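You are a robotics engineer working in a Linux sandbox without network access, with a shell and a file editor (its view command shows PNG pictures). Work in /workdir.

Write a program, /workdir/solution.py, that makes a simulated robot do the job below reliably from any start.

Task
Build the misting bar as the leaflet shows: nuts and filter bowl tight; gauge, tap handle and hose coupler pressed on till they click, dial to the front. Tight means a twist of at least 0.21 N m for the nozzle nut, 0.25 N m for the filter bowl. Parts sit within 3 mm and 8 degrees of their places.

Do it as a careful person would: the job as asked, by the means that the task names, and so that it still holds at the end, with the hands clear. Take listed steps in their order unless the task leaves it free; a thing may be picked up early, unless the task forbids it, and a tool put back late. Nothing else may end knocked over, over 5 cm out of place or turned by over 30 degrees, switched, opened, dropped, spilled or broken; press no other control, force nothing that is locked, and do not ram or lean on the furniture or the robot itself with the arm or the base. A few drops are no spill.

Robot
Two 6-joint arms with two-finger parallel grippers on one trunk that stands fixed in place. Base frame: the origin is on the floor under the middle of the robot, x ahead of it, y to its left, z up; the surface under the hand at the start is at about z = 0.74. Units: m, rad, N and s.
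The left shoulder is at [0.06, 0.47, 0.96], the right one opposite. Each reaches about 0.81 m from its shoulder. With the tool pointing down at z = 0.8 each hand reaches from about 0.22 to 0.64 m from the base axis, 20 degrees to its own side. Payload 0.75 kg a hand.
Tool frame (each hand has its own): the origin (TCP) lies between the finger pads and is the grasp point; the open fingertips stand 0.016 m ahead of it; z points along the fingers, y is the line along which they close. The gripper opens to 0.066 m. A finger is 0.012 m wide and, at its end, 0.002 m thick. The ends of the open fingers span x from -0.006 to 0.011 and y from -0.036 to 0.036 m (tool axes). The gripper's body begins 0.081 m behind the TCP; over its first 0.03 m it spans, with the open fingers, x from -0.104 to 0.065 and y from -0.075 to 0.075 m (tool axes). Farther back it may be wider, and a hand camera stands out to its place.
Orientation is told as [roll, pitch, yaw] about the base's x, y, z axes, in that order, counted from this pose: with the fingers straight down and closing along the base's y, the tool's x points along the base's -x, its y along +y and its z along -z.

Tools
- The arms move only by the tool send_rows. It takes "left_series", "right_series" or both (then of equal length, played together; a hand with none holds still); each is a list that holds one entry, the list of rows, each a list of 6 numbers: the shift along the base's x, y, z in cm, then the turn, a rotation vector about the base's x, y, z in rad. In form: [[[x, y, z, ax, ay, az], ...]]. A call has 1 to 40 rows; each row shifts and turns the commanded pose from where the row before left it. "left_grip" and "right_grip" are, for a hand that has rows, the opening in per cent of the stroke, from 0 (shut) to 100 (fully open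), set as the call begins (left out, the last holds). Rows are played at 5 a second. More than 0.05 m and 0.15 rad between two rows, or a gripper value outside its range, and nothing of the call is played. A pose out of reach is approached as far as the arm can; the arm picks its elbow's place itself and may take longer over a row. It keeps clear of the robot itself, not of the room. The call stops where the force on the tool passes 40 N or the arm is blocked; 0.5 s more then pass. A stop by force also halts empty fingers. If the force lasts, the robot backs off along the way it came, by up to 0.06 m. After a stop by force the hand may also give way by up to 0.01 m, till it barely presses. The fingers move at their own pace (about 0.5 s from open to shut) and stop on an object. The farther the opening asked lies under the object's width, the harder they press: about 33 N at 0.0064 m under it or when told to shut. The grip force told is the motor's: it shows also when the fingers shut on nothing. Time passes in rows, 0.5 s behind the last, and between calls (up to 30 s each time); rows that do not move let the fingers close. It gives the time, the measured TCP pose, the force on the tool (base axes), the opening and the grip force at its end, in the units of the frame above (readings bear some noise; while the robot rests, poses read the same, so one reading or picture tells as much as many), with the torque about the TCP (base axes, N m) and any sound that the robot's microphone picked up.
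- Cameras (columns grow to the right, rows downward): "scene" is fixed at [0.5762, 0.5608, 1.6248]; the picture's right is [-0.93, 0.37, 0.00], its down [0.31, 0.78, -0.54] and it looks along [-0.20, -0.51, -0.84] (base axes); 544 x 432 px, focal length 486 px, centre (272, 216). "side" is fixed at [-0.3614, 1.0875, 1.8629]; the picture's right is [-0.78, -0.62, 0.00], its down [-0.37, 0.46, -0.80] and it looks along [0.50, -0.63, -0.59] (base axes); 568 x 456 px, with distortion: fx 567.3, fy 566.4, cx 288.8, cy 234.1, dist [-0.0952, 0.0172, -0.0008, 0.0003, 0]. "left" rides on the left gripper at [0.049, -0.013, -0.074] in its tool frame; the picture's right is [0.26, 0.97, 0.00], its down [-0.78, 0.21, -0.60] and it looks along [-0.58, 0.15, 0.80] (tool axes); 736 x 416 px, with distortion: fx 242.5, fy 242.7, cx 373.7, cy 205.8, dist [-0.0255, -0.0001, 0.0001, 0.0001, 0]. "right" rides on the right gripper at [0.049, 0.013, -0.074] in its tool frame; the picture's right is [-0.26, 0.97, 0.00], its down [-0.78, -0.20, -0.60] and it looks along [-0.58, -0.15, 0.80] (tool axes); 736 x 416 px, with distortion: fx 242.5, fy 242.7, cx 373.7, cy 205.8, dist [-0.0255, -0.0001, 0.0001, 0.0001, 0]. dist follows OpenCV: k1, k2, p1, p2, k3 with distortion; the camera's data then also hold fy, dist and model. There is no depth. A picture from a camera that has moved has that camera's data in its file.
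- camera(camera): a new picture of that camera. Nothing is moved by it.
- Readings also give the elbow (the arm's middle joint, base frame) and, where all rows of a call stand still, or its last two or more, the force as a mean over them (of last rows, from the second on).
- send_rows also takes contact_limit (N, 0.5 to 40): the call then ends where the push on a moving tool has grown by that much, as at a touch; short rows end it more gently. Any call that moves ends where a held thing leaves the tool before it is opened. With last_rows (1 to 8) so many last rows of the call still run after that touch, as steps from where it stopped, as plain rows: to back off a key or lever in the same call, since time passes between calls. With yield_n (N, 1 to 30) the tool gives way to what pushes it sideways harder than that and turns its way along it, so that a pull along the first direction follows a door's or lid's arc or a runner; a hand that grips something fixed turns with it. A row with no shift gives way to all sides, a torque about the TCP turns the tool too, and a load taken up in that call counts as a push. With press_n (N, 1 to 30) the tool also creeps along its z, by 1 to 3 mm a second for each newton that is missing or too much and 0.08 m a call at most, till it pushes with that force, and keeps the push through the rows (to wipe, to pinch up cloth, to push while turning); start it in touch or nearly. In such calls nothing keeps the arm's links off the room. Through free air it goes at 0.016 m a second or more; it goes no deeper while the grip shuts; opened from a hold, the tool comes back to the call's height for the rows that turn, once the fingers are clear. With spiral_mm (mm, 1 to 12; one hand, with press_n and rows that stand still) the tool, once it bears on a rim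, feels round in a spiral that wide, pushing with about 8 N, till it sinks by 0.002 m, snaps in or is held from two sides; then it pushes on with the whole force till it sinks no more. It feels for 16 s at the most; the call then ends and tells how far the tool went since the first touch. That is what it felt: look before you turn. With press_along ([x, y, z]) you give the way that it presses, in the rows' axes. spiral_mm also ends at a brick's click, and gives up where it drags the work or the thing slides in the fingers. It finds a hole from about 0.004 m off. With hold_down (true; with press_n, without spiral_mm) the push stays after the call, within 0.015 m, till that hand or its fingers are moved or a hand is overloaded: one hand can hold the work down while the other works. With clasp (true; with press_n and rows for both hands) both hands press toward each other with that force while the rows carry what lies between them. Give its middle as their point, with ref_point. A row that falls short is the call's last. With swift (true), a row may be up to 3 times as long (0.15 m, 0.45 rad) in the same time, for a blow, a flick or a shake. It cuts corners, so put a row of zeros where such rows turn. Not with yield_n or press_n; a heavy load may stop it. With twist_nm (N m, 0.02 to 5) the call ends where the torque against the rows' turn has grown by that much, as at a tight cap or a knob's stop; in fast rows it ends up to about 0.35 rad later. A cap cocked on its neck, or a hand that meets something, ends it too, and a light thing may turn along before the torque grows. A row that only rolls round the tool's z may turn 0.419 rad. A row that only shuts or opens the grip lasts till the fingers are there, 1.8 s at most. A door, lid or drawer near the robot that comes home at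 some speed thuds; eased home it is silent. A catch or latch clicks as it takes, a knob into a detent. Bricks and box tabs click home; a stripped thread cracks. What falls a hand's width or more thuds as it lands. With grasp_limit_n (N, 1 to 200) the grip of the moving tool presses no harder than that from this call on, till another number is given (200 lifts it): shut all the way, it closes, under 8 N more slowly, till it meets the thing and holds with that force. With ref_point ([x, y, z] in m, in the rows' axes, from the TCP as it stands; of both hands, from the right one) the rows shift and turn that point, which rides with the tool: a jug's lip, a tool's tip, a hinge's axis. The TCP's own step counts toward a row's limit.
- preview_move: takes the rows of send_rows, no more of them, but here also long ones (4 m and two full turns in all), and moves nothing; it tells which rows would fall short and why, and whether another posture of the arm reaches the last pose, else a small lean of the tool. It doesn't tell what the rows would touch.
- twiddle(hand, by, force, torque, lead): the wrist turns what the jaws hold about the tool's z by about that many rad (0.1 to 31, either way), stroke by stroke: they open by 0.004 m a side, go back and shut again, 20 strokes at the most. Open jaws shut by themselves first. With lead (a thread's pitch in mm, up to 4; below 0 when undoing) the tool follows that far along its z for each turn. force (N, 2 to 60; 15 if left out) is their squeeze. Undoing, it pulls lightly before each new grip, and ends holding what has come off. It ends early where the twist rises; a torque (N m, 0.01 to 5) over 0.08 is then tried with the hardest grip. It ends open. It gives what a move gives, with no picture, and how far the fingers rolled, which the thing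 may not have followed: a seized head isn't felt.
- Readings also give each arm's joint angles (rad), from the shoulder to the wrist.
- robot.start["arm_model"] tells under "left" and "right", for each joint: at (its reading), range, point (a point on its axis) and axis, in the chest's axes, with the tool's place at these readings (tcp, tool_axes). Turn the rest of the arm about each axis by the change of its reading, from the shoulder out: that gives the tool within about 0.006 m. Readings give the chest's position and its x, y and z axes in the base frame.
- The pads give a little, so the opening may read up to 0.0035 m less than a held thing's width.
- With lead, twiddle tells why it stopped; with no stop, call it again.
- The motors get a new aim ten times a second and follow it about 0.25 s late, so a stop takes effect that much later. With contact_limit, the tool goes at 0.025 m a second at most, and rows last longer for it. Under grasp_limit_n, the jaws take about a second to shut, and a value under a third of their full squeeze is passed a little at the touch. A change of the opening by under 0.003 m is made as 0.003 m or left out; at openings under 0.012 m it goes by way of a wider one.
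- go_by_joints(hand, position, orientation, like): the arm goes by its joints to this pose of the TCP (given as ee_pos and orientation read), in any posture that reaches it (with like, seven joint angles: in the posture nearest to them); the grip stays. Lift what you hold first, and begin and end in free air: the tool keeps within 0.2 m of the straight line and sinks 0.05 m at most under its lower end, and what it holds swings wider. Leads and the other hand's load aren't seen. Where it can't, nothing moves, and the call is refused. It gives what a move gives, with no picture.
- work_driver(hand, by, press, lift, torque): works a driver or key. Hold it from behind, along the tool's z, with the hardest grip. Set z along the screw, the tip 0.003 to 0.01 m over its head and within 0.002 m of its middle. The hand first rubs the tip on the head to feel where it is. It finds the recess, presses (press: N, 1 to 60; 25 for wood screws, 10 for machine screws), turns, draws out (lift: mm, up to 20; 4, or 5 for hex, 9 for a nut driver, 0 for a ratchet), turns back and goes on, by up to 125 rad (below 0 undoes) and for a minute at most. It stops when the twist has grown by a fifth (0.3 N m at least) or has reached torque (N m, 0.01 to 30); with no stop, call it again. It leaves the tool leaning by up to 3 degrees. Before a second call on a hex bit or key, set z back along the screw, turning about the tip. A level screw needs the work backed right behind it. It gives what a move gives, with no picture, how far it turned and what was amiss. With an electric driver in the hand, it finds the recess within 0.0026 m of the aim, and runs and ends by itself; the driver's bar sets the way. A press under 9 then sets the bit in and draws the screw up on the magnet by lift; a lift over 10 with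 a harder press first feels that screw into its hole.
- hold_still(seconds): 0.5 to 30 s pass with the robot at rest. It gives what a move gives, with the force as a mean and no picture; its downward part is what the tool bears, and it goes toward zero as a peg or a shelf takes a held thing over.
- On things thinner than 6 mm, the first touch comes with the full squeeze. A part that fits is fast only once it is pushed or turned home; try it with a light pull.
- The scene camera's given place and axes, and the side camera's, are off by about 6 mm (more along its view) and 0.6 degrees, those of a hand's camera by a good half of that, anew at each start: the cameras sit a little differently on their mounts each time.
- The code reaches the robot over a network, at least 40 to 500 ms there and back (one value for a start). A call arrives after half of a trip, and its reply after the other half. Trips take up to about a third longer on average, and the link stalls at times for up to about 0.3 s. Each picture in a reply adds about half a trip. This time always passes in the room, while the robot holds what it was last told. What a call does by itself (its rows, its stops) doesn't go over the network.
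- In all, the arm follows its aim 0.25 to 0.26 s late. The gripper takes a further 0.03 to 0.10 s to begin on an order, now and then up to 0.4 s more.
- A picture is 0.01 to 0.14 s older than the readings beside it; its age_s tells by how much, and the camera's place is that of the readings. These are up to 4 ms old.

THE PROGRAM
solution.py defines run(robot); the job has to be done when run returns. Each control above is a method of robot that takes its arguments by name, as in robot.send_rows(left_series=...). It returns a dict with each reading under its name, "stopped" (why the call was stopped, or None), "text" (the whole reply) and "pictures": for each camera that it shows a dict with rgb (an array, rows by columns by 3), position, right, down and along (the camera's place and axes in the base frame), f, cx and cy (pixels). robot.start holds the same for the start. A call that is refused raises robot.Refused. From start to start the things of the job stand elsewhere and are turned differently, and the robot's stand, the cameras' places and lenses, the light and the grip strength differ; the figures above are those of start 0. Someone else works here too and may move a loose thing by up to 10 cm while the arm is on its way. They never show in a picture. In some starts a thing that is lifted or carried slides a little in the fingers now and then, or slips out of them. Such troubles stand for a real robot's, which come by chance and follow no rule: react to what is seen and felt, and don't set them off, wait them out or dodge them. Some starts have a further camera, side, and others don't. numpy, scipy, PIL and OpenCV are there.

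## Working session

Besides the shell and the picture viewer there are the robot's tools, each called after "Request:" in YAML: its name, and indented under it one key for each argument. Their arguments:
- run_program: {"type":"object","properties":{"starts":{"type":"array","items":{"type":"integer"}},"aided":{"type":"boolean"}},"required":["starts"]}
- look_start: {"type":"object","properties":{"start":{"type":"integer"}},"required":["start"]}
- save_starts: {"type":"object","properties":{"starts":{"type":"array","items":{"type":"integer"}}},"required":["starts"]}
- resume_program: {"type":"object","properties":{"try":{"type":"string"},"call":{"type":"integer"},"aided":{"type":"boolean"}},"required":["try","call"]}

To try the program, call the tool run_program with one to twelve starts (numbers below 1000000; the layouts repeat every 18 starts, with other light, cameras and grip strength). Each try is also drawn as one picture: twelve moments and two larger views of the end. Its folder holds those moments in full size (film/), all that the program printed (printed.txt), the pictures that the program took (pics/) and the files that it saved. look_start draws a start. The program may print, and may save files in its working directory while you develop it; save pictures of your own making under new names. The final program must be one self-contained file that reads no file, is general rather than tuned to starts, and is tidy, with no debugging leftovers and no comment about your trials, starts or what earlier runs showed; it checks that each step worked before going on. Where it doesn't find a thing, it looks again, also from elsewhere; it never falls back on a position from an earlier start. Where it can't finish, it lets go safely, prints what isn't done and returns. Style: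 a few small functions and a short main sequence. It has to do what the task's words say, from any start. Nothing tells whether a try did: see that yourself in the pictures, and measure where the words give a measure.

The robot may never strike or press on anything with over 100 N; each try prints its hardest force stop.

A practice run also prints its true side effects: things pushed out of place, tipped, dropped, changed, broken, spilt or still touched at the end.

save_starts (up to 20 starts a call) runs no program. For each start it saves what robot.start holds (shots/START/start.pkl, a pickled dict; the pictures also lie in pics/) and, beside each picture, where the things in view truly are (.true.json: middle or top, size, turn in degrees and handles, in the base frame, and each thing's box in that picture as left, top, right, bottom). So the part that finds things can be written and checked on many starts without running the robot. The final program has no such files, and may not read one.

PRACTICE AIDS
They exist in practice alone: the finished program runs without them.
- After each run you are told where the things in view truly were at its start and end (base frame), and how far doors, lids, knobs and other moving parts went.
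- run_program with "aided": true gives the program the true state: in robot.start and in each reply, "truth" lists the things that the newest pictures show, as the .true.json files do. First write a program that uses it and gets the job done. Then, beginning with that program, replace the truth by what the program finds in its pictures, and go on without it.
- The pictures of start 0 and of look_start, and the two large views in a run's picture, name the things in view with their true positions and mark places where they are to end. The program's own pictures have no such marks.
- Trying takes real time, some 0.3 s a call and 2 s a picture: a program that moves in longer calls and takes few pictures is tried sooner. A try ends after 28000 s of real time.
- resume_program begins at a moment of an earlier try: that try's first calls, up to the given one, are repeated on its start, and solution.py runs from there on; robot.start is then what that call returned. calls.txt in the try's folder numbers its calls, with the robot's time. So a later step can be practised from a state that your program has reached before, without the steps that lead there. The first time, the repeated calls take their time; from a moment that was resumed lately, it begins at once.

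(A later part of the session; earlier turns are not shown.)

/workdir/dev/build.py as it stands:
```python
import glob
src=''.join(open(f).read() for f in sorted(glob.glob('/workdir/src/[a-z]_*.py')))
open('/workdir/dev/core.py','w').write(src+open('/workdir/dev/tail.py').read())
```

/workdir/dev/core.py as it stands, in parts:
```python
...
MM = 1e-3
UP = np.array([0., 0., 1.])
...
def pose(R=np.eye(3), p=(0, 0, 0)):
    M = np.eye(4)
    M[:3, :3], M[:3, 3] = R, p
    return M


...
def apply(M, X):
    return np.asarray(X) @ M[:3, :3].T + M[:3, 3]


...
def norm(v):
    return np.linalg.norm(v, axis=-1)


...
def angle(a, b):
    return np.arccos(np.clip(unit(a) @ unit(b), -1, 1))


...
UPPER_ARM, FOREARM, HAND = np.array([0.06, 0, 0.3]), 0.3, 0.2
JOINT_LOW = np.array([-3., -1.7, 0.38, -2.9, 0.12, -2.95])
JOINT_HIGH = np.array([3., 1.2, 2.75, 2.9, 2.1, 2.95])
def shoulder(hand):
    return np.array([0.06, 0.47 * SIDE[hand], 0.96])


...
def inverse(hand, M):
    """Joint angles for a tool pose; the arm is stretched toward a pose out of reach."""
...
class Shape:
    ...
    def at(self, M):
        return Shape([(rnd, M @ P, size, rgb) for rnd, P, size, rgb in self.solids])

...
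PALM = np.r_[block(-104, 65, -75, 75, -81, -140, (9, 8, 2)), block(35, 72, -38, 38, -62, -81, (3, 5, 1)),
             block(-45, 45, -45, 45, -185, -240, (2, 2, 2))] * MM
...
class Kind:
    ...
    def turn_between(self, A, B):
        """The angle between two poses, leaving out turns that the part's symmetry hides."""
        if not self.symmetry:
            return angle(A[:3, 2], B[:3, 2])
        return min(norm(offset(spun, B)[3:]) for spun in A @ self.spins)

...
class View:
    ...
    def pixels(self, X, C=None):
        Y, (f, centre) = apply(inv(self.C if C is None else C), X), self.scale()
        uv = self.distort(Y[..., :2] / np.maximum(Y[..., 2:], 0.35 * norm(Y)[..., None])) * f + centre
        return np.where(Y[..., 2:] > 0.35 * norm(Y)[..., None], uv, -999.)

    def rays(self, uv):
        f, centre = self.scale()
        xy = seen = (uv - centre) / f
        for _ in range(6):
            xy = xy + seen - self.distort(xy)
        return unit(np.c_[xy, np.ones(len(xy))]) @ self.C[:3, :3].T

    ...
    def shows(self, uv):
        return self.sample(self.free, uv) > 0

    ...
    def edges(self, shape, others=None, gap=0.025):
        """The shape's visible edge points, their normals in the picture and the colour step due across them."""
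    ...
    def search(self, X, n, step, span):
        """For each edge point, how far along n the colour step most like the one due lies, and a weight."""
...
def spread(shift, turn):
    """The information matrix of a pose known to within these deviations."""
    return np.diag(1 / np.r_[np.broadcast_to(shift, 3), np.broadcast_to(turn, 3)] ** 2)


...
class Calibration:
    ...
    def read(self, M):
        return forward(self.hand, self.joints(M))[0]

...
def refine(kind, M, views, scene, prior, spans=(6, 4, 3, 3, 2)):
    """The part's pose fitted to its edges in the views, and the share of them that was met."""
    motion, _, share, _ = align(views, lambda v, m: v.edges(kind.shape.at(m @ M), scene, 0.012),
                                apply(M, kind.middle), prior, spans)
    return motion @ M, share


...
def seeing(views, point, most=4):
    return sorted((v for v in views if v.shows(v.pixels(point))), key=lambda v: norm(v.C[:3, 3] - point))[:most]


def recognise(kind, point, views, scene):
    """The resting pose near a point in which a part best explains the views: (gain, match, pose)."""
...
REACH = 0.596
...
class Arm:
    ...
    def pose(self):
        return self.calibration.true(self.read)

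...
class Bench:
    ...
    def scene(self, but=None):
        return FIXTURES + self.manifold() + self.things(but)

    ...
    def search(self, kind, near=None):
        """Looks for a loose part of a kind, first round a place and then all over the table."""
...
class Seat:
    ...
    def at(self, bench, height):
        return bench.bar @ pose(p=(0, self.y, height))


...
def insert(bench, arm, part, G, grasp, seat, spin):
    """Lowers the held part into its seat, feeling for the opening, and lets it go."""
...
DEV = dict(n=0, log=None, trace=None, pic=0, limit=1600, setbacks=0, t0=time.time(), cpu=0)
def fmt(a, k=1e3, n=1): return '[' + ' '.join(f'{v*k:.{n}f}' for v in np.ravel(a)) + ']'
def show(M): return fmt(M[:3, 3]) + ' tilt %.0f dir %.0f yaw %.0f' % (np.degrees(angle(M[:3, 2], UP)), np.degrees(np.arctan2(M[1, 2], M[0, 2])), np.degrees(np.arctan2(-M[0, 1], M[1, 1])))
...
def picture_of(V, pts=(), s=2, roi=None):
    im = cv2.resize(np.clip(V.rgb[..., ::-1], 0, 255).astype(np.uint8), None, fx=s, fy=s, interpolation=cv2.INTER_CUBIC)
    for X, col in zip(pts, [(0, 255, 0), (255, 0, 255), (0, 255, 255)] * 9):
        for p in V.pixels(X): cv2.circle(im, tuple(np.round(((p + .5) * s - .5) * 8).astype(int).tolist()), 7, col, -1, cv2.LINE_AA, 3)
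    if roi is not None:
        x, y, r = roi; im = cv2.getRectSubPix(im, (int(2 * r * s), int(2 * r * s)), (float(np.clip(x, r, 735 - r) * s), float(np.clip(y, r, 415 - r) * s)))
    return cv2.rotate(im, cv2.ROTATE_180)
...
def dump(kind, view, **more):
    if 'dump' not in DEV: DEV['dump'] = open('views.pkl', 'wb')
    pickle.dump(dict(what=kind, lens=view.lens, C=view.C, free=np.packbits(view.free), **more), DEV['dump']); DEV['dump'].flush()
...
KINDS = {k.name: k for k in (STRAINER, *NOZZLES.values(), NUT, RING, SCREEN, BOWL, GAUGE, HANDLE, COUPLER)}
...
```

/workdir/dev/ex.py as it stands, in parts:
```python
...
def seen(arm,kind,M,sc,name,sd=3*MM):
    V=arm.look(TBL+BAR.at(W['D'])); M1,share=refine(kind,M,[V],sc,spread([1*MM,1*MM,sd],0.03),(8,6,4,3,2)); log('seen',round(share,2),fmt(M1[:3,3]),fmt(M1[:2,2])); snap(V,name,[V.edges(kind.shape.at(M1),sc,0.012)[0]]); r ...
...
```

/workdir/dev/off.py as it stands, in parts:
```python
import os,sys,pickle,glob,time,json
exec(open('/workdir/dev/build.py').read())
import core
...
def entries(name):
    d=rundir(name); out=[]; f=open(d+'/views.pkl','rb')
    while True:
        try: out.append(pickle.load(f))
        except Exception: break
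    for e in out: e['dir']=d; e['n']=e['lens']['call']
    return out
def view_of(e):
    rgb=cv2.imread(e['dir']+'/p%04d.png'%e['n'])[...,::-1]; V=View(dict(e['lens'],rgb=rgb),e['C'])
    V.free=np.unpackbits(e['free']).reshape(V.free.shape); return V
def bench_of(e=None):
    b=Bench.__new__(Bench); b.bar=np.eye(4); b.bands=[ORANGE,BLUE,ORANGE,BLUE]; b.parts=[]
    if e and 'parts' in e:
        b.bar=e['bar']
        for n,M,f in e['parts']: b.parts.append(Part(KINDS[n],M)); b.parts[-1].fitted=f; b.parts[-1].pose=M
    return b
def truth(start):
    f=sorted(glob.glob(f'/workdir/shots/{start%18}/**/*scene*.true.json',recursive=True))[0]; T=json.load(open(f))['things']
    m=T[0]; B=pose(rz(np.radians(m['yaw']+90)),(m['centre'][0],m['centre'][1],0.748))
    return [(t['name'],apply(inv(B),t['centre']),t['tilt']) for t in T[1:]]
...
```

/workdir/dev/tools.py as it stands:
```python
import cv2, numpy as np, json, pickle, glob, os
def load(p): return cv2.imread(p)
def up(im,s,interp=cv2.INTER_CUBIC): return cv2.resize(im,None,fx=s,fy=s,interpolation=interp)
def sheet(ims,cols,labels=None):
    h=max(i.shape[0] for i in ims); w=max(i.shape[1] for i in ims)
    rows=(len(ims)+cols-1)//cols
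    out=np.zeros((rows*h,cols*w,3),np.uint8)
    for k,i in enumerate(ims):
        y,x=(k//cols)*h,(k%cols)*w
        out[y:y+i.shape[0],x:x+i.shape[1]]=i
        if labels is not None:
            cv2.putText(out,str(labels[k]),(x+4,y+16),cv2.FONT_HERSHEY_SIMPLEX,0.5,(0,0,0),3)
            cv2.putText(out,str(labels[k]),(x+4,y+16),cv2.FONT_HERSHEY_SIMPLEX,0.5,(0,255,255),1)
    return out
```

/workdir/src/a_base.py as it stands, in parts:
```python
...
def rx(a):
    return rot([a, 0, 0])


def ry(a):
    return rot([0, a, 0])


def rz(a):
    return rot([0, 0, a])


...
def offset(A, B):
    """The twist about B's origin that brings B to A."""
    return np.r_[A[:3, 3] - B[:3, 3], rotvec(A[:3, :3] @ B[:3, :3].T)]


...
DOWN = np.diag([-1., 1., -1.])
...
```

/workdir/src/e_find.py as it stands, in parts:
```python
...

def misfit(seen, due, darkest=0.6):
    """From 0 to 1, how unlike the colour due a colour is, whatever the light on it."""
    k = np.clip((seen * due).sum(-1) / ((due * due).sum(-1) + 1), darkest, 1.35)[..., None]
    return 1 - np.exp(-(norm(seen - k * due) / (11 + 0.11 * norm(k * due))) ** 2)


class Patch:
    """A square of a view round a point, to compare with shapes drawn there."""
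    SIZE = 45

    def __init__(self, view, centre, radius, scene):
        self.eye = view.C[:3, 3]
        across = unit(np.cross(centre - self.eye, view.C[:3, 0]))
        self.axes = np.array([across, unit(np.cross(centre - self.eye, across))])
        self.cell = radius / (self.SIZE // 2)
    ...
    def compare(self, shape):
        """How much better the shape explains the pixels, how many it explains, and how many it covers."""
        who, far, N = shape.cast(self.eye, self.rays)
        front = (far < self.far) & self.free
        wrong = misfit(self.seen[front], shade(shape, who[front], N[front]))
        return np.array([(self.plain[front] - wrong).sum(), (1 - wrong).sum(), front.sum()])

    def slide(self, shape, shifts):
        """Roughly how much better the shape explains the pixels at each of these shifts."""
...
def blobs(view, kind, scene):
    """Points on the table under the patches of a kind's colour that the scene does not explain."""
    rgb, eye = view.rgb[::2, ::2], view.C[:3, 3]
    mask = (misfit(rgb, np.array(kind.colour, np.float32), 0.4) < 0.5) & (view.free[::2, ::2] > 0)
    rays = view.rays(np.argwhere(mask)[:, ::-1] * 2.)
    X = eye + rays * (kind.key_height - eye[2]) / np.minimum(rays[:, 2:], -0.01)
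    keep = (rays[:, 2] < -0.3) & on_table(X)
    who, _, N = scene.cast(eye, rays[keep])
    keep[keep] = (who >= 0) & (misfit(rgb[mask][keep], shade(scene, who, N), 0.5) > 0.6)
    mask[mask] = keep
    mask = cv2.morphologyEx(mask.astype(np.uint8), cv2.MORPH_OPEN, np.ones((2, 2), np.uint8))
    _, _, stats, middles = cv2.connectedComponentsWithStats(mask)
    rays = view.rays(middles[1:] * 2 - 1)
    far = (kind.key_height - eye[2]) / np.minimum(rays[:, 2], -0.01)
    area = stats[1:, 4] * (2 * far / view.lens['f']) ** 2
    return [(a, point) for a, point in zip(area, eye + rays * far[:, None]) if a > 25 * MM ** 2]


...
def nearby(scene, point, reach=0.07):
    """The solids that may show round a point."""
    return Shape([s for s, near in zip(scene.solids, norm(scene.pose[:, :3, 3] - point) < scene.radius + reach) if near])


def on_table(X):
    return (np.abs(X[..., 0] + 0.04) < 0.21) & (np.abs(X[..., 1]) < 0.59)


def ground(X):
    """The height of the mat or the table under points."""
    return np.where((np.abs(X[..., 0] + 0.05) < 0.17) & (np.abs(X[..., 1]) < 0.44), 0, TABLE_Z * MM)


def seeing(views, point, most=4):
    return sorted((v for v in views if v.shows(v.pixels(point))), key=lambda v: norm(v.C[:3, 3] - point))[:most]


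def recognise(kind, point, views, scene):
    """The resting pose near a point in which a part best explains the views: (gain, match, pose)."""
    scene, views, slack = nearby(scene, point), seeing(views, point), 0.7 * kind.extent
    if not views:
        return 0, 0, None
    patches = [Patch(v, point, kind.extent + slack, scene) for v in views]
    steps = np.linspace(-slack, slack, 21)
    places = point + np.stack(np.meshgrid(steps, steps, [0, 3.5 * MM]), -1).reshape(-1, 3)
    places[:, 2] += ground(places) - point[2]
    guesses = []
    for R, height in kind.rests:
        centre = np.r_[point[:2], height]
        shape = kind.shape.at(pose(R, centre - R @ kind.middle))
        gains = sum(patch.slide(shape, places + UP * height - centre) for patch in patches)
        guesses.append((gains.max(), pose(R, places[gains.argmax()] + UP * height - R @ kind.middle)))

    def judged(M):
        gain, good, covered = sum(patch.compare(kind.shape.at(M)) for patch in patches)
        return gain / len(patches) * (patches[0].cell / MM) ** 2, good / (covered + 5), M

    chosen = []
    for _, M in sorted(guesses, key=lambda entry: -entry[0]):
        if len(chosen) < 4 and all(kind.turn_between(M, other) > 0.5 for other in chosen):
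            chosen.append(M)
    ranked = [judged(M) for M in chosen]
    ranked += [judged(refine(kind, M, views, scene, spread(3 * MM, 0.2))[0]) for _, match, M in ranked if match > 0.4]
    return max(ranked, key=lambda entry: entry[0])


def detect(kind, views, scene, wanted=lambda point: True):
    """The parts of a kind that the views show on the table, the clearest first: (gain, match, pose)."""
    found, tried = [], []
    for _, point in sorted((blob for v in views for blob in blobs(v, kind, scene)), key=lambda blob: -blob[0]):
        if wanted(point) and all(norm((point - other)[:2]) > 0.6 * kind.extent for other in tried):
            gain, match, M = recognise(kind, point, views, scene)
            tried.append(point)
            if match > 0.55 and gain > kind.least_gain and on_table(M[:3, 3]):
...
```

View /workdir/tmp/a.png

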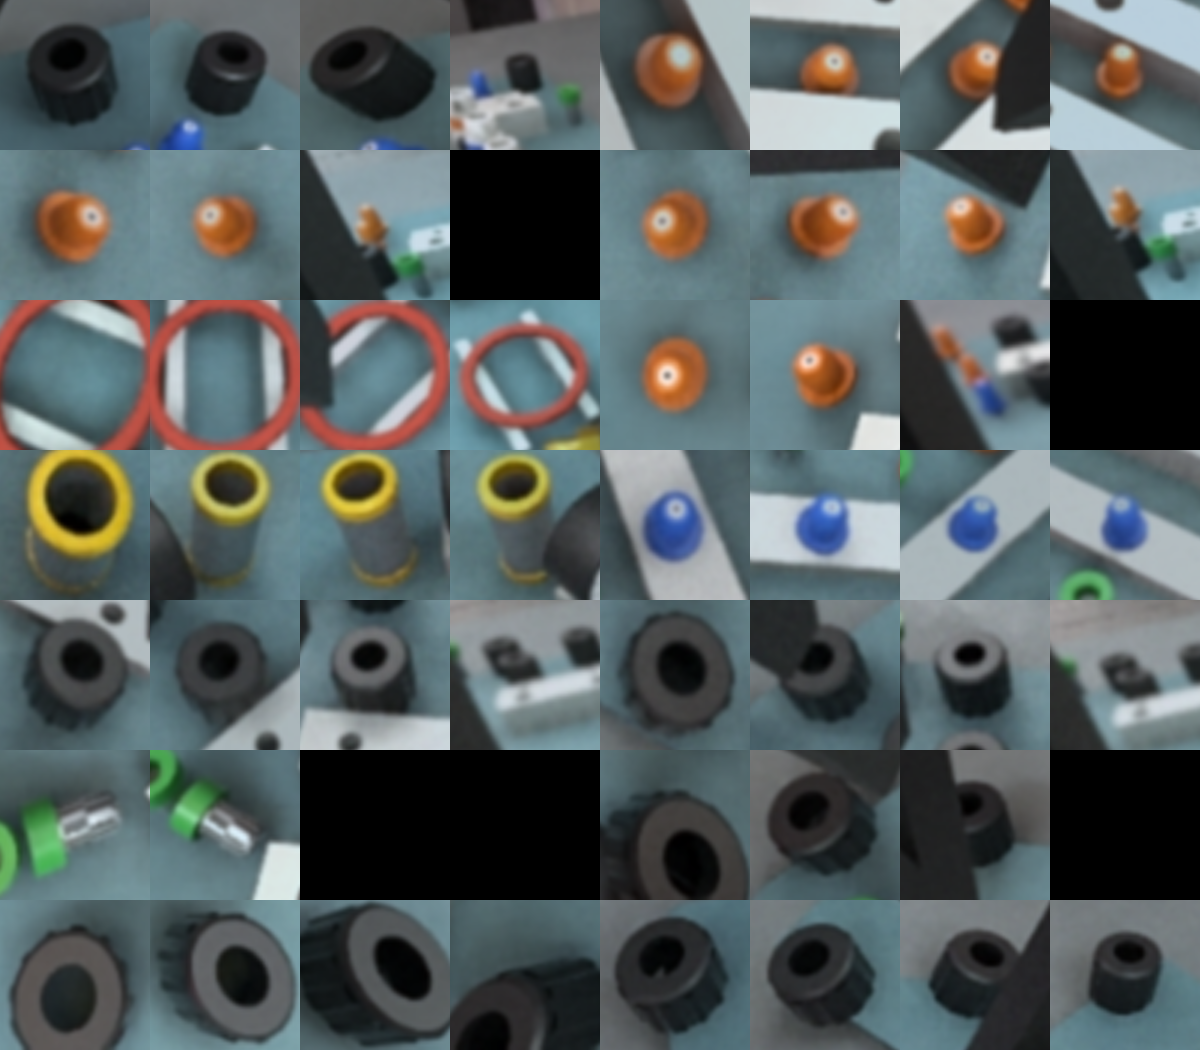

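```bash
cd /workdir; cat > tmp/d3.py <<'E'
import sys; sys.path.insert(0,'/workdir/dev')
from off import *
rows=[]
cases=eval(sys.argv[1])
for name,kn,c in cases:
    views=[view_of(e) for e in entries(name) if e['what']=='survey']; b=bench_of(); c=np.array(c)*MM
    vs=[v for v in seeing(views,c,3)]; ims=[]; k=KINDS[kn]
    g,m,M=recognise(k,c,vs,b.scene()); M,sh=refine(k,M,vs,b.scene(),spread(3*MM,.2))
    print(name,k.name,'gain %.0f match %.2f share %.2f'%(g,m,sh),show(M))
    for v in vs: ims.append(picture_of(v,[v.edges(k.shape.at(M),b.scene(),0.015)[0]],3,(*v.pixels(c),33)))
    ims+=[np.zeros((150,150,3),np.uint8)]*(3-len(ims)); rows+=ims
cv2.imwrite('tmp/a.png',sheet(rows,6))
E
OMP_NUM_THREADS=1 python tmp/d3.py "[('022_2','hose coupler',(-134,-376,14)),('022_5','hose coupler',(-131,-364,15)),('022_3','hose coupler',(-115,-380,25)),('022_8','hose coupler',(-115,-380,25)),('022_5','tap handle',(-115,-290,13)),('022_9','tap handle',(-117,-254,7)),('022_0','tap handle',(-112,-310,7)),('022_2','tap handle',(-115,-290,10))]"
```

```text
022_2 hose coupler gain 426 match 0.79 share 0.75 [-158.4 -376.1 14.4] tilt 90 dir 0 yaw 0
022_5 hose coupler gain 635 match 0.86 share 0.71 [-155.9 -365.8 14.1] tilt 89 dir 4 yaw 4
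022_3 hose coupler gain 195 match 0.81 share 0.74 [-114.9 -380.3 1.0] tilt 0 dir 89 yaw -0
022_8 hose coupler gain 196 match 0.81 share 0.82 [-114.9 -380.3 1.0] tilt 0 dir 71 yaw -0
022_5 tap handle gain 381 match 0.75 share 0.56 [-116.3 -290.2 -0.6] tilt 6 dir 17 yaw 8
022_9 tap handle gain 420 match 0.63 share 0.77 [-128.6 -253.3 8.7] tilt 97 dir -3 yaw -3
022_0 tap handle gain 524 match 0.78 share 0.88 [-112.1 -321.7 8.9] tilt 99 dir 90 yaw 90
022_2 tap handle gain 265 match 0.55 share 0.67 [-116.2 -290.4 1.5] tilt 5 dir 21 yaw 8
```

View /workdir/tmp/a.png

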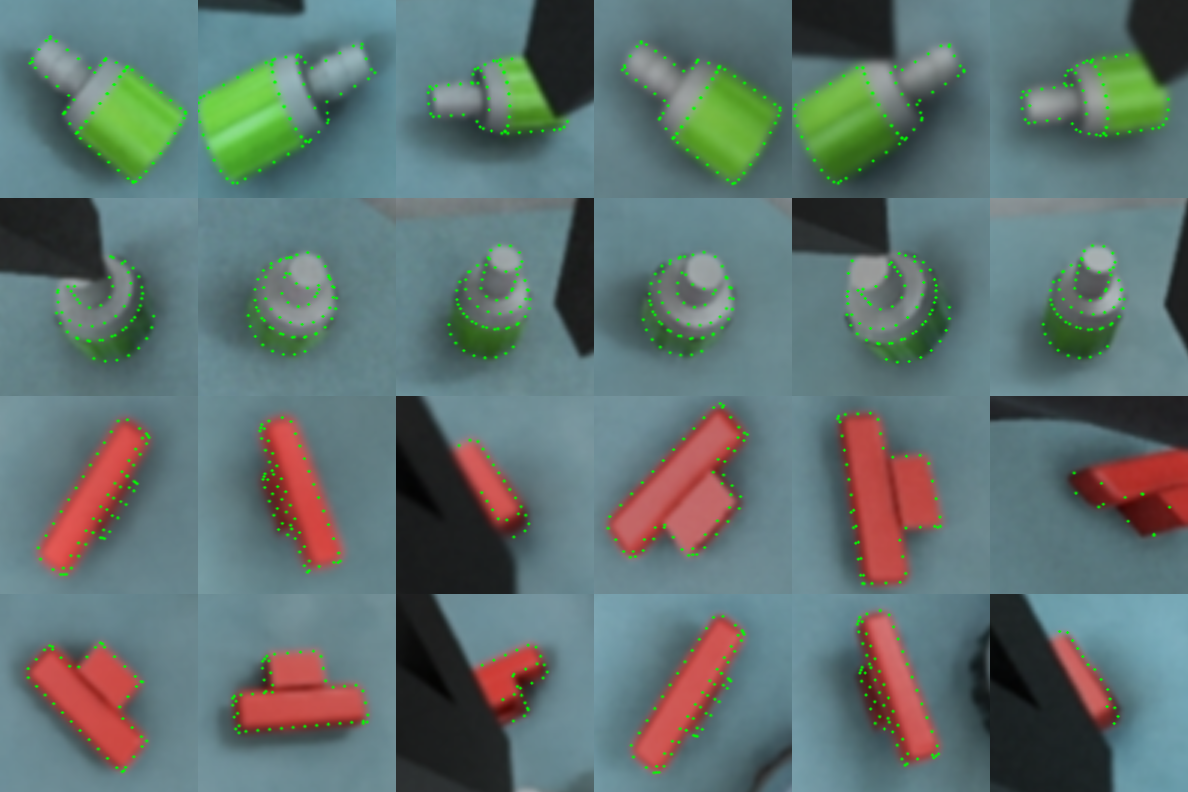

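```bash
cd /workdir; rm -rf src_old; cp -r src src_old; python - <<'E'
import re
s=open('src/e_find.py').read()
old=s[s.index('def misfit'):s.index('class Patch')]
new='''def misfit(seen, due, darkest=0.55):
    """From 0 to 1, how unlike the colour due a colour is, whatever the light on it."""
    light, light_due = seen.mean(-1), due.mean(-1)
    hue, hue_due = seen - light[..., None], due - light_due[..., None]
    k = np.clip((hue * hue_due).sum(-1) / ((hue_due ** 2).sum(-1) + 1), 0.85 * darkest, 1.6)[..., None]
    off_hue = norm(hue - k * hue_due) / (4 + 0.07 * light + 0.18 * norm(k * hue_due))
    off_light = (light - np.clip(light, darkest * light_due, 1.3 * light_due + 12)) / (8 + 0.08 * light)
    return 1 - np.exp(-off_hue ** 2 - off_light ** 2)


'''
s=s.replace(old,new)
old=s[s.index('def seeing'):]
new='''def seeing(views, point, most=4):
    """The nearest views that show a point."""
    near = [v for v in views if v.shows(v.pixels(point)) and norm(v.C[:3, 3] - point) < 0.45]
    return sorted(near, key=lambda v: norm(v.C[:3, 3] - point))[:most]


def recognise(kind, point, views, scene):
    """The resting pose near a point in which a part best explains the views: (gain, match, pose)."""
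    scene, views, slack = nearby(scene, point), seeing(views, point), 0.7 * kind.extent
    if not views:
        return 0, 0, None
    patches = [Patch(v, point, kind.extent + slack, scene) for v in views]
    steps = np.linspace(-slack, slack, 21)
    places = point + np.stack(np.meshgrid(steps, steps, [0, 3.5 * MM]), -1).reshape(-1, 3)
    places[:, 2] += ground(places) - point[2]
    guesses = []
    for R, height in kind.rests:
        centre = np.r_[point[:2], height]
        shape = kind.shape.at(pose(R, centre - R @ kind.middle))
        gains = sum(patch.slide(shape, places + UP * height - centre) for patch in patches)
        guesses.append((gains.max(), pose(R, places[gains.argmax()] + UP * height - R @ kind.middle)))

    def judged(M):
        gain, good, covered = sum(patch.compare(kind.shape.at(M)) for patch in patches)
        return gain / len(patches) * (patches[0].cell / MM) ** 2, good / (covered + 5), M

    chosen = []
    for _, M in sorted(guesses, key=lambda entry: -entry[0]):
        if len(chosen) < 4 and all(kind.turn_between(M, other) > 0.5 for other in chosen):
            chosen.append(M)
    ranked = [(0, 0, None)]
    for M in chosen:
        if judged(M)[1] > 0.35:
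            tilt = 0.005 if abs(M[2, 2]) > 0.99 else 0.15
            M, share = refine(kind, M, views, scene, spread(3 * MM, [tilt, tilt, 0.2]))
            gain, match, M = judged(M)
            ranked.append((gain * share, match, M))
            if gain * share >= max(r[0] for r in ranked): FEAT[0] = (gain, share, match, len(views))  # DEV
    return max(ranked, key=lambda entry: entry[0])


FEAT = [0]; FEATS = []  # DEV
def detect(kind, views, scene):
    """The parts of a kind that the views may show on the table, each as (gain, kind, pose)."""
    found, tried = [], []
    for _, point in sorted((blob for v in views for blob in blobs(v, kind, scene)), key=lambda blob: -blob[0]):
        if all(norm((point - other)[:2]) > 0.6 * kind.extent for other in tried):
            gain, match, M = recognise(kind, point, views, scene)
            tried.append(point)
            if M is not None: FEATS.append((kind, M, FEAT[0]))  # DEV
            if match > 0.5 and gain > kind.least_gain and on_table(M[:3, 3]):
                found.append((gain, kind, M))
                tried.append(apply(M, kind.middle))
    return found
'''
s=s.replace(old,new)
s=s.replace("    keep = (rays[:, 2] < -0.3) & on_table(X)\n","    keep = (norm(X - eye) < 0.42) & on_table(X)\n")
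open('src/e_find.py','w').write(s)
E
cat > tmp/d4.py <<'E'
import sys; sys.path.insert(0,'/workdir/dev')
from off import *
out=[]
for name in sys.argv[2:]:
    t0=time.process_time(); views=[view_of(e) for e in entries(name) if e['what']=='survey']; b=bench_of(); core.FEATS.clear()
    for k in KINDS.values(): detect(k,views,b.scene())
    T=truth(int(name.split('_')[1]))
    for k,M,f in core.FEATS:
        c=apply(M,k.middle); t=np.degrees(angle(M[:3,2],UP))
        hit=[i for i,(n,p,tl) in enumerate(T) if n.split()[-1]==k.name.split()[-1] and norm(p-c)<0.005 and abs(tl-t)<15]
        near=[n for (n,p,tl) in T if norm(p-c)<0.025]
        out.append((name,k.name,c,t,f,hit[0] if hit else -1,near))
    out.append((name,'T',T)); print(name,time.process_time()-t0)
pickle.dump(out,open(sys.argv[1],'wb'))
E
export OMP_NUM_THREADS=1; (python tmp/d4.py tmp/g1.pkl 022_0 022_1 022_2 022_3 > tmp/o1 2>&1 &) ; sleep 2; python tmp/d4.py tmp/g2.pkl 022_5 022_6 022_7 022_8 022_9 > tmp/o2 2>&1; cat tmp/o1 tmp/o2
cat > tmp/d5.py <<'E'
import pickle,numpy as np,glob
R=sum((pickle.load(open(f,'rb')) for f in glob.glob('tmp/g?.pkl')),[])
Ts={r[0]:r[2] for r in R if r[1]=='T'}; R=[r for r in R if r[1]!='T']
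for kn in dict.fromkeys(r[1] for r in R):
    rs=[r for r in R if r[1]==kn]; best={}
    for r in rs:
        if r[5]>=0 and r[4][0]*r[4][1]>best.get((r[0],r[5]),(0,0,0,0,(0,0)))[4][0]*best.get((r[0],r[5]),(0,0,0,0,(0,0)))[4][1]: best[r[0],r[5]]=r
    f=lambda r:'%s g%.0f s%.2f m%.2f n%d'%(r[0][4:],*r[4])
    g=lambda r:f(r)+' (%.0f %.0f t%.0f)'%(r[2][0]*1e3,r[2][1]*1e3,r[3])+','.join(n.split()[-1] for n in r[6])
    tr=sorted(best.values(),key=lambda r:r[4][0]*r[4][1]); fa=sorted([r for r in rs if r[5]<0],key=lambda r:-r[4][0]*r[4][1])
    print(kn,len(tr),'TRUE low:',' | '.join(f(r) for r in tr[:4]), ' min s %.2f m %.2f'%(min(r[4][1] for r in tr),min(r[4][2] for r in tr)) if tr else '')
    print('     FALSE top:',' | '.join(g(r) for r in fa[:(5 if len(tr)>8 else 14)]))
for n,T in Ts.items():
    m=[(t[0],np.round(t[1]*1e3),t[2]) for i,t in enumerate(T) if not any(r[0]==n and r[5]==i for r in R)]
    if m: print('MISS',n,m)
E
python tmp/d5.py
```

```text
022_0 32.704984121
022_1 26.830286002
022_2 24.735546654000004
022_3 32.52772564
022_5 26.514093722000002
022_6 28.020991182
022_7 26.071250813
022_8 31.177290751
022_9 24.182131793999986
tip strainer 35 TRUE low: 2 g160 s0.70 m0.75 n2 | 6 g206 s0.57 m0.91 n4 | 0 g267 s0.52 m0.89 n4 | 8 g296 s0.50 m0.88 n3  min s 0.50 m 0.72
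     FALSE top: 3 g79 s0.19 m0.57 n3 (-111 -377 t180) | 0 g72 s0.14 m0.55 n4 (-110 -379 t180) | 8 g59 s0.17 m0.62 n4 (-109 -378 t180) | 0 g68 s0.14 m0.55 n4 (-110 -379 t180) | 8 g64 s0.15 m0.65 n3 (-109 -379 t180)
orange nozzle 18 TRUE low: 1 g224 s0.62 m0.83 n4 | 1 g236 s0.62 m0.89 n4 | 7 g260 s0.60 m0.90 n4 | 8 g263 s0.64 m0.87 n3  min s 0.60 m 0.83
     FALSE top: 0 g38 s0.71 m0.47 n2 (23 -147 t104) | 8 g8 s0.42 m0.41 n4 (-9 -161 t102)
blue nozzle 17 TRUE low: 6 g186 s0.56 m0.87 n4 | 9 g194 s0.65 m0.91 n4 | 8 g257 s0.51 m0.90 n4 | 1 g233 s0.62 m0.88 n4  min s 0.51 m 0.87
     FALSE top: 7 g208 s0.29 m0.82 n4 (-3 342 t39)nozzle | 1 g63 s0.08 m0.44 n2 (130 -324 t43) | 1 g29 s0.04 m0.40 n3 (120 -313 t43) | 5 g16 s0.03 m0.44 n3 (119 -230 t0) | 5 g14 s0.03 m0.45 n3 (117 -234 t42)
nozzle nut 36 TRUE low: 5 g396 s0.83 m0.75 n3 | 7 g388 s0.87 m0.75 n3 | 7 g435 s0.83 m0.80 n3 | 8 g424 s0.96 m0.76 n4  min s 0.83 m 0.73
     FALSE top: 9 g453 s0.31 m0.83 n3 (-61 -405 t89) | 9 g481 s0.25 m0.87 n3 (-63 -406 t93) | 9 g495 s0.23 m0.88 n3 (-63 -407 t91) | 9 g359 s0.32 m0.83 n4 (-61 -404 t87) | 7 g373 s0.31 m0.79 n4 (-71 -351 t86)
sealing ring 9 TRUE low: 0 g728 s0.86 m0.97 n4 | 2 g744 s0.84 m0.96 n4 | 1 g741 s0.85 m0.98 n4 | 9 g767 s0.82 m0.97 n4  min s 0.82 m 0.96
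     FALSE top: 
filter screen 9 TRUE low: 7 g423 s0.61 m0.70 n4 | 5 g440 s0.59 m0.68 n4 | 0 g471 s0.62 m0.73 n4 | 9 g493 s0.61 m0.76 n4  min s 0.59 m 0.68
     FALSE top: 7 g166 s0.12 m0.62 n4 (-57 -364 t88) | 2 g71 s0.05 m0.62 n4 (-7 -353 t94) | 7 g9 s0.25 m0.51 n3 (9 -128 t88) | 3 g5 s0.34 m0.39 n3 (-1 -145 t88) | 2 g25 s0.06 m0.55 n4 (34 -509 t88)
filter bowl 9 TRUE low: 2 g288 s0.66 m0.90 n2 | 7 g467 s0.66 m0.94 n4 | 8 g580 s0.74 m0.95 n4 | 6 g595 s0.73 m0.95 n4  min s 0.63 m 0.90
     FALSE top: 6 g303 s0.20 m0.57 n4 (-6 -385 t98)screen | 6 g265 s0.21 m0.57 n4 (-6 -386 t98)screen | 6 g236 s0.19 m0.58 n4 (-4 -385 t94)screen | 9 g229 s0.17 m0.74 n3 (-50 -409 t94) | 6 g212 s0.17 m0.59 n4 (-3 -391 t94)screen
gauge 0 TRUE low:  
     FALSE top: 7 g856 s0.81 m0.85 n4 (-71 -366 t89) | 9 g967 s0.71 m0.88 n3 (-67 -395 t91) | 8 g853 s0.78 m0.88 n4 (-30 -385 t0) | 0 g849 s0.78 m0.85 n4 (-30 -385 t0) | 1 g773 s0.83 m0.90 n4 (-30 -385 t0) | 8 g811 s0.78 m0.88 n4 (-30 -385 t0) | 1 g764 s0.82 m0.90 n4 (-30 -385 t0) | 0 g805 s0.77 m0.85 n4 (-30 -385 t0) | 3 g803 s0.75 m0.89 n4 (-30 -385 t0) | 6 g738 s0.79 m0.87 n4 (-30 -385 t0) | 6 g717 s0.78 m0.87 n4 (-30 -385 t0) | 5 g680 s0.82 m0.86 n4 (-30 -385 t0) | 5 g676 s0.81 m0.86 n4 (-30 -385 t0) | 9 g737 s0.69 m0.89 n4 (-67 -395 t91)
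tap handle 0 TRUE low:  
     FALSE top: 7 g742 s0.84 m0.97 n2 (-114 -323 t96) | 3 g757 s0.79 m0.96 n3 (-118 -243 t96) | 1 g752 s0.80 m0.96 n2 (-128 -258 t96) | 8 g740 s0.78 m0.96 n2 (-137 -299 t96) | 9 g758 s0.76 m0.96 n2 (-117 -254 t99) | 0 g664 s0.87 m0.95 n4 (-112 -310 t99) | 3 g573 s0.75 m0.95 n4 (-118 -243 t96) | 6 g600 s0.71 m0.94 n2 (-118 -226 t96) | 7 g510 s0.81 m0.95 n3 (-114 -324 t97) | 8 g517 s0.78 m0.96 n3 (-136 -299 t95) | 1 g473 s0.78 m0.94 n4 (-128 -258 t97) | 2 g450 s0.64 m0.92 n3 (-115 -290 t0) | 5 g491 s0.57 m0.94 n3 (-115 -290 t0) | 5 g65 s0.20 m0.48 n4 (-38 -284 t0)ring
hose coupler 0 TRUE low:  
     FALSE top: 5 g686 s0.71 m0.92 n3 (-131 -364 t89) | 2 g380 s0.75 m0.77 n3 (-134 -376 t90) | 3 g319 s0.79 m0.87 n3 (-115 -381 t0) | 0 g266 s0.73 m0.81 n4 (-115 -380 t0) | 8 g174 s0.80 m0.80 n4 (-115 -380 t0) | 7 g197 s0.69 m0.81 n3 (-115 -380 t0) | 6 g160 s0.80 m0.80 n3 (-115 -380 t0) | 1 g157 s0.77 m0.81 n3 (-115 -380 t0) | 9 g154 s0.76 m0.81 n3 (-115 -380 t0)
MISS 022_7 [('misting nozzle', array([ -5., 342.,  16.]), 0)]
MISS 022_8 [('tip strainer', array([-167.,  308.,    8.]), 80)]
```

```bash
cd /workdir; cat src/a_base.py > solution.py; cat >> solution.py <<'E'
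def reading(reply, hand):
    roll, pitch, yaw = reply[hand + '_orientation']
    return pose(rz(yaw) @ ry(pitch) @ rx(roll) @ DOWN, reply[hand + '_ee_pos'])
def run(robot):
    import pickle
    out=[]; A=reading(robot.start,'right')
    for y in (0.08,-0.06,-0.2,-0.35,-0.5):
        for lean in (0,25,45,62):
            for yaw in (0,0.9,-0.9):
              for z in (0.77,):
                R=rz(yaw)@ry(-np.radians(lean))@DOWN
                Ms=[pose(R,(0.45,y,0.9))]+[pose(R,(x,y,z)) for x in np.arange(0.48,0.19,-0.01)]
                rows=[]; P=A
                for M in Ms:
                    d=offset(M,P); rows.append([float(v) for v in np.r_[d[:3]*100,d[3:]]]); P=M
                try: t=robot.preview_move(right_series=[rows])['text']
                except robot.Refused as e: t='REF '+str(e)
                out.append((y,lean,yaw,Ms,t))
    pickle.dump(out,open('pm.pkl','wb'))
E
grep -n -B2 -A1 "out of reach" runs/021_start4/trace.txt | head -20 | cut -c1-260
```

```text
2771-2304 r 4  e [-0.5 0.9 0.4] [2 0 2] z 42.5 w 42.9 F [2.2 -0.3 -2.3] T [-0.07 -0.06 -0.03] 
2772-2305 r 47  e [0.3 2.5 -118.7] [-8 13 4] z 158.5 w 42.9 F [-0.4 -0.7 0.0] T [-0.03 0.06 -0.03] 
2773:2306 r 47  e [-1.0 0.8 -7.7] [-11 16 -1] z 47.4 w 42.9 F [-0.7 -4.5 1.7] T [-0.06 0.03 -0.09] right hand out of reach, approached as far as the arm can: row 5 (row 5: the arm would meet the robot's body; short by 0.004 m and 0.0 rad)
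2774-2307    look bar 0.70 313 [-13.2 6.9] [21.8] cam 0.73
--
2776-2307    fit tap handle share 0.58 gain 0.49 good 0.51 [1.6 -0.0 -0.2] [-2 -1 -2]
2777-2307 ##    in hand [-0.6 0.5 1.4 2.3 -1.4 -0.7]
2778:2308 r 3  e [-2.3 0.5 -22.3] [-10 17 1] z 47.3 w 42.9 F [-0.7 -3.3 1.1] T [-0.06 0.03 -0.07] right hand out of reach, approached as far as the arm can: row 1 (row 1: the arm would meet the robot's body; short by 0.007 m and 0.0 rad)
2779:2309 r 3  e [-2.4 0.3 -22.3] [-11 17 0] z 47.3 w 42.9 F [-1.0 -3.3 1.3] T [-0.01 0.01 -0.11] right hand out of reach, approached as far as the arm can: row 1 (row 1: the arm would meet the robot's body; short by 0.008 m and 0.0 rad)
2780:2310 r 3  e [-2.4 0.2 -22.2] [-11 17 0] z 47.2 w 42.9 F [-1.3 -3.5 0.1] T [-0.08 -0.04 -0.09] right hand out of reach, approached as far as the arm can: row 1 (row 1: the arm would meet the robot's body; short by 0.008 m and 0.0 rad)
2781:2311 r 3  e [-2.4 -0.0 -22.2] [-11 17 0] z 47.2 w 42.9 F [0.0 -2.6 0.9] T [-0.05 -0.01 -0.06] right hand out of reach, approached as far as the arm can: row 1 (row 1: the arm would meet the robot's body; short by 0.009 m and 0.0 rad)
2782:2312 r 3  e [-2.4 -0.2 -22.1] [-12 18 -0] z 47.1 w 42.9 F [-1.4 -2.8 1.1] T [-0.01 0.02 -0.06] right hand out of reach, approached as far as the arm can: row 1 (row 1: the arm would meet the robot's body; short by 0.007 m and 0.0 rad)
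2783:2313 r 5  e [-2.4 -0.3 -24.5] [-12 18 -0] z 47.1 w 42.9 F [-0.7 -2.1 0.5] T [-0.04 0.04 -0.07] right hand out of reach, approached as far as the arm can: row 1 (row 1: the arm would meet the robot's body; short by 0.008 m and 0.0 rad)
2784-2314 r 2  e [-2.4 -0.9 -25.0] [-13 18 2] z 47.7 w 57.9 F [-0.5 -3.8 1.4] T [0.04 0.04 0.05] 
--
2850-2363 r 2  e [-0.4 -1.2 -0.1] [-2 -2 -4] z 8.6 w 42.9 F [-1.2 -2.0 0.8] T [0.03 0.05 0.03] 
2851-2364 r 4  e [-0.1 1.5 6.3] [8 -6 -0] z 37.3 w 42.9 F [1.6 2.7 -1.8] T [0.08 0.00 -0.06] 
2852:2365 r 29  e [-0.9 -1.2 -99.1] [-16 -2 16] z 137.2 w 42.9 F [-0.3 -0.2 0.3] T [-0.03 -0.02 -0.10] right hand out of reach, approached as far as the arm can: row 24 (row 24: the arm would meet the robot's body; short by 0.033 m and 0.0 rad)
2853-2366    look bar 0.58 338 [-9.9 6.9] [23.4] cam 0.55
2854-2366    fit tap handle share 0.59 gain 0.68 good 0.69 [-0.1 0.7 0.7] [-1 -88 1]
```

Request:
run_program:
  starts: [4]

```text
start 4: the program ran to its end; ended at 10 s after 60 calls; force stops 0; side effects: none; picture: runs/023_start4/film.png
truly, at the start (base frame, m): misting manifold middle [0.445, -0.03, 0.78], turned -90.0 degrees; tip strainer middle [0.31, 0.409, 0.762], turned 147.0 degrees; misting nozzle middle [0.269, 0.406, 0.76], turned 122.0 degrees; tip strainer middle [0.296, 0.283, 0.762], turned -10.0 degrees; misting nozzle middle [0.276, 0.359, 0.76], turned 93.0 degrees; tip strainer middle [0.296, 0.33, 0.762], turned -10.0 degrees; misting nozzle middle [0.535, 0.313, 0.76], turned -36.0 degrees; tip strainer middle [0.329, 0.223, 0.762], turned 79.0 degrees; misting nozzle middle [0.536, 0.203, 0.76], turned -18.0 degrees; sealing ring middle [0.415, -0.33, 0.759], turned -90.0 degrees; filter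 screen middle [0.454, -0.396, 0.775], turned -80.0 degrees; nozzle nut middle [0.273, 0.212, 0.761], turned 58.0 degrees; nozzle nut middle [0.38, 0.372, 0.761], turned -90.0 degrees; nozzle nut middle [0.44, 0.372, 0.761], turned -90.0 degrees; nozzle nut middle [0.5, 0.372, 0.761], turned -90.0 degrees; filter bowl middle [0.318, -0.261, 0.776], turned -177.0 degrees
truly, at the end (base frame, m): misting manifold middle [0.445, -0.03, 0.78], turned -90.0 degrees; tip strainer middle [0.31, 0.409, 0.762], turned 147.0 degrees; misting nozzle middle [0.269, 0.406, 0.76], turned 122.0 degrees; tip strainer middle [0.296, 0.283, 0.762], turned -10.0 degrees; misting nozzle middle [0.276, 0.359, 0.76], turned 93.0 degrees; tip strainer middle [0.296, 0.33, 0.762], turned -10.0 degrees; misting nozzle middle [0.535, 0.313, 0.76], turned -36.0 degrees; tip strainer middle [0.329, 0.223, 0.762], turned 79.0 degrees; misting nozzle middle [0.536, 0.203, 0.76], turned -18.0 degrees; sealing ring middle [0.415, -0.33, 0.759], turned -90.0 degrees; filter screen middle [0.454, -0.396, 0.775], turned -80.0 degrees; nozzle nut middle [0.273, 0.212, 0.761], turned 58.0 degrees; nozzle nut middle [0.38, 0.372, 0.761], turned -90.0 degrees; nozzle nut middle [0.44, 0.372, 0.761], turned -90.0 degrees; nozzle nut middle [0.5, 0.372, 0.761], turned -90.0 degrees; filter bowl middle [0.318, -0.261, 0.776], turned -177.0 degrees
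```

```bash
cd /workdir; cat > tmp/pm1.py <<'E'
import sys,re; sys.path.insert(0,'/workdir/dev')
from off import *
R=pickle.load(open('runs/023_start4/pm.pkl','rb'))
print(R[10][4][:900])
for y,lean,yaw,Ms,t in R:
    m=re.findall(r'row (\d+)[^;]*?(body|reach|limit|range)',t)
    b=[int(a) for a,w in m if w=='body']
    if b:
        M=Ms[b[0]-1]; w=M[:3,3]-HAND*M[:3,2]
        print(y,lean,yaw,'tcp x %.2f'%M[0,3],'wrist',fmt(w,n=0),'q',fmt(inverse('right',M),1,2))
    else: print(y,lean,yaw,'-',m[:1],end=' | ')
E
python tmp/pm1.py
```

```text
right hand would fall short: row 1, 21, 22, 23, 24, 25, 26, 27, 28, 29, 30 (row 1: the arm can't take that pose from this posture; short by 0.007 m and 0.035 rad; no clear posture reaches the last pose from here)
0.08 0 0 - [] | 0.08 0 0.9 - [] | 0.08 0 -0.9 - [] | 0.08 25 0 - [] | 0.08 25 0.9 - [] | 0.08 25 -0.9 - [] | 0.08 45 0 - [] | 0.08 45 0.9 tcp x 0.28 wrist [192 -31 911] q [1.28 0.78 1.61 -1.56 0.26 1.84]
0.08 45 -0.9 - [] | 0.08 62 0 - [] | 0.08 62 0.9 - [] | 0.08 62 -0.9 - [] | -0.06 0 0 tcp x 0.20 wrist [200 -60 970] q [1.24 0.59 1.75 0.00 0.81 1.24]
-0.06 0 0.9 tcp x 0.23 wrist [230 -60 970] q [1.18 0.61 1.69 0.00 0.84 0.28]
-0.06 0 -0.9 tcp x 0.24 wrist [240 -60 970] q [1.16 0.62 1.68 0.00 0.85 2.06]
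-0.06 25 0 tcp x 0.27 wrist [185 -60 951] q [1.27 0.62 1.77 -0.65 0.73 1.76]
-0.06 25 0.9 tcp x 0.25 wrist [197 -126 951] q [1.19 0.50 2.02 -0.55 0.23 0.80]
-0.06 25 -0.9 tcp x 0.25 wrist [197 6 951] q [1.29 0.79 1.42 -0.38 1.22 2.37]
-0.06 45 0 tcp x 0.28 wrist [139 -60 911] q [1.38 0.70 1.81 -1.14 0.87 2.26]
-0.06 45 0.9 - [] | -0.06 45 -0.9 - [] | -0.06 62 0 tcp x 0.35 wrist [173 -60 864] q [1.30 0.84 1.73 -1.51 1.02 2.48]
-0.06 62 0.9 tcp x 0.29 wrist [180 -198 864] q [1.15 0.67 2.26 -2.85 0.88 3.07]
-0.06 62 -0.9 - [] | -0.2 0 0 tcp x 0.20 wrist [200 -200 970] q [1.09 0.31 2.29 0.00 0.54 1.09]
-0.2 0 0.9 tcp x 0.23 wrist [230 -200 970] q [1.01 0.34 2.23 0.00 0.57 0.11]
-0.2 0 -0.9 tcp x 0.24 wrist [240 -200 970] q [0.98 0.35 2.21 0.00 0.58 1.88]
-0.2 25 0 tcp x 0.26 wrist [175 -200 951] q [1.17 0.36 2.33 -0.99 0.48 2.07]
-0.2 25 0.9 - [] | -0.2 25 -0.9 tcp x 0.25 wrist [197 -134 951] q [1.18 0.48 2.05 -0.49 0.89 2.45]
-0.2 45 0 tcp x 0.28 wrist [139 -200 911] q [1.29 0.48 2.36 -1.54 0.75 2.71]
-0.2 45 0.9 - [] | -0.2 45 -0.9 tcp x 0.28 wrist [192 -89 911] q [1.24 0.67 1.87 -0.70 1.19 2.60]
-0.2 62 0 tcp x 0.34 wrist [163 -200 864] q [1.21 0.67 2.29 -1.83 1.02 2.93]
-0.2 62 0.9 - [] | -0.2 62 -0.9 tcp x 0.29 wrist [180 -62 864] q [1.28 0.84 1.73 -0.81 1.45 2.68]
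-0.35 0 0 tcp x 0.20 wrist [200 -350 970] q [0.71 0.09 2.72 0.00 0.33 0.71]
-0.35 0 0.9 tcp x 0.23 wrist [230 -350 970] q [0.61 0.13 2.64 0.00 0.37 -0.29]
-0.35 0 -0.9 tcp x 0.23 wrist [230 -350 970] q [0.61 0.13 2.64 0.00 0.37 1.51]
-0.35 25 0 tcp x 0.27 wrist [185 -350 951] q [0.76 0.18 2.76 -1.94 0.32 2.67]
-0.35 25 0.9 tcp x 0.25 wrist [197 -416 951] q [0.37 0.15 2.85 2.39 0.32 -2.90]
-0.35 25 -0.9 tcp x 0.26 wrist [207 -284 951] q [0.90 0.27 2.53 -0.80 0.61 2.53]
-0.35 45 0 - [] | -0.35 45 0.9 - [] | -0.35 45 -0.9 tcp x 0.28 wrist [192 -239 911] q [1.05 0.47 2.41 -0.98 0.91 2.83]
-0.35 62 0 - [] | -0.35 62 0.9 - [] | -0.35 62 -0.9 tcp x 0.30 wrist [190 -212 864] q [1.10 0.67 2.28 -1.06 1.17 2.95]
-0.5 0 0 tcp x 0.23 wrist [230 -500 970] q [-0.17 0.07 2.76 0.00 0.31 -0.17]
-0.5 0 0.9 tcp x 0.23 wrist [230 -500 970] q [-0.17 0.07 2.76 0.00 0.31 -1.07]
-0.5 0 -0.9 tcp x 0.23 wrist [230 -500 970] q [-0.17 0.07 2.76 0.00 0.31 0.73]
-0.5 25 0 tcp x 0.26 wrist [175 -500 951] q [-0.25 0.12 2.94 2.84 0.36 -3.09]
-0.5 25 0.9 tcp x 0.26 wrist [207 -566 951] q [-0.58 0.18 2.75 1.22 0.46 -2.65]
-0.5 25 -0.9 tcp x 0.26 wrist [207 -434 951] q [0.24 0.15 2.83 -1.65 0.40 2.76]
-0.5 45 0 - [] | -0.5 45 0.9 tcp x 0.28 wrist [192 -611 911] q [-0.82 0.41 2.67 1.37 0.80 -3.06]
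-0.5 45 -0.9 - [] | -0.5 62 0 - [] | -0.5 62 0.9 - [] | -0.5 62 -0.9 - [] | 
```

```bash
cd /workdir; cat > tmp/pm2.py <<'E'
import sys,re; sys.path.insert(0,'/workdir/dev')
from off import *
R=pickle.load(open('runs/023_start4/pm.pkl','rb'))
def okj(M):
    q=inverse('right',M); return np.minimum(q-JOINT_LOW,JOINT_HIGH-q).min()>0 and norm(M[:3,3]-HAND*M[:3,2]-shoulder('right'))<REACH
D=[]
for y,lean,yaw,Ms,t in R:
    m=re.search(r'short: row ([\d, ]+)',t); bad=[int(a) for a in m.group(1).replace(',',' ').split()] if m else []
    D.append((y,lean,yaw,[(M,k+1 in bad,okj(M)) for k,M in enumerate(Ms)][1:]))
for X0 in (.15,.16,.17,.18):
  for Z0 in (.84,.86,.88,.9,1.):
    miss=[];cons=0
    for y,lean,yaw,L in D:
        for M,bad,ok in L:
            P=apply(M,PALM); pred=(not ok) or ((P[:,0]<X0)&(P[:,2]<Z0)).any()
            if bad and not pred: miss.append((y,lean,yaw,round(float(M[0,3]),2)))
            cons+=pred and not bad
    print(X0,Z0,len(miss),cons,miss[:4])
E
python tmp/pm2.py
```

```text
0.15 0.84 30 180 [(0.08, 0, 0.9, 0.23), (0.08, 0, -0.9, 0.24), (0.08, 0, -0.9, 0.23), (0.08, 25, 0, 0.26)]
0.15 0.86 10 203 [(0.08, 25, 0, 0.26), (0.08, 25, 0, 0.25), (-0.06, 25, 0, 0.27), (-0.06, 25, 0, 0.26)]
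0.15 0.88 4 222 [(-0.06, 25, 0, 0.27), (-0.06, 45, 0.9, 0.32), (-0.06, 45, 0.9, 0.31), (-0.06, 45, 0.9, 0.3)]
0.15 0.9 4 222 [(-0.06, 25, 0, 0.27), (-0.06, 45, 0.9, 0.32), (-0.06, 45, 0.9, 0.31), (-0.06, 45, 0.9, 0.3)]
0.15 1.0 1 252 [(-0.06, 45, 0.9, 0.32)]
0.16 0.84 13 200 [(0.08, 0, -0.9, 0.24), (0.08, 25, 0, 0.26), (0.08, 62, 0, 0.35), (-0.06, 0, -0.9, 0.24)]
0.16 0.86 6 235 [(0.08, 25, 0, 0.26), (-0.06, 25, 0, 0.27), (-0.06, 25, 0, 0.26), (-0.06, 45, 0.9, 0.32)]
0.16 0.88 2 258 [(-0.06, 45, 0.9, 0.32), (-0.06, 45, 0.9, 0.31)]
0.16 0.9 2 258 [(-0.06, 45, 0.9, 0.32), (-0.06, 45, 0.9, 0.31)]
0.16 1.0 0 291 []
0.17 0.84 3 230 [(-0.06, 25, 0, 0.27), (-0.06, 45, 0.9, 0.32), (-0.35, 62, 0.9, 0.33)]
0.17 0.86 2 269 [(-0.06, 25, 0, 0.27), (-0.06, 45, 0.9, 0.32)]
0.17 0.88 1 297 [(-0.06, 45, 0.9, 0.32)]
0.17 0.9 1 297 [(-0.06, 45, 0.9, 0.32)]
0.17 1.0 0 331 []
0.18 0.84 0 268 []
0.18 0.86 0 307 []
0.18 0.88 0 337 []
0.18 0.9 0 337 []
0.18 1.0 0 371 []
```

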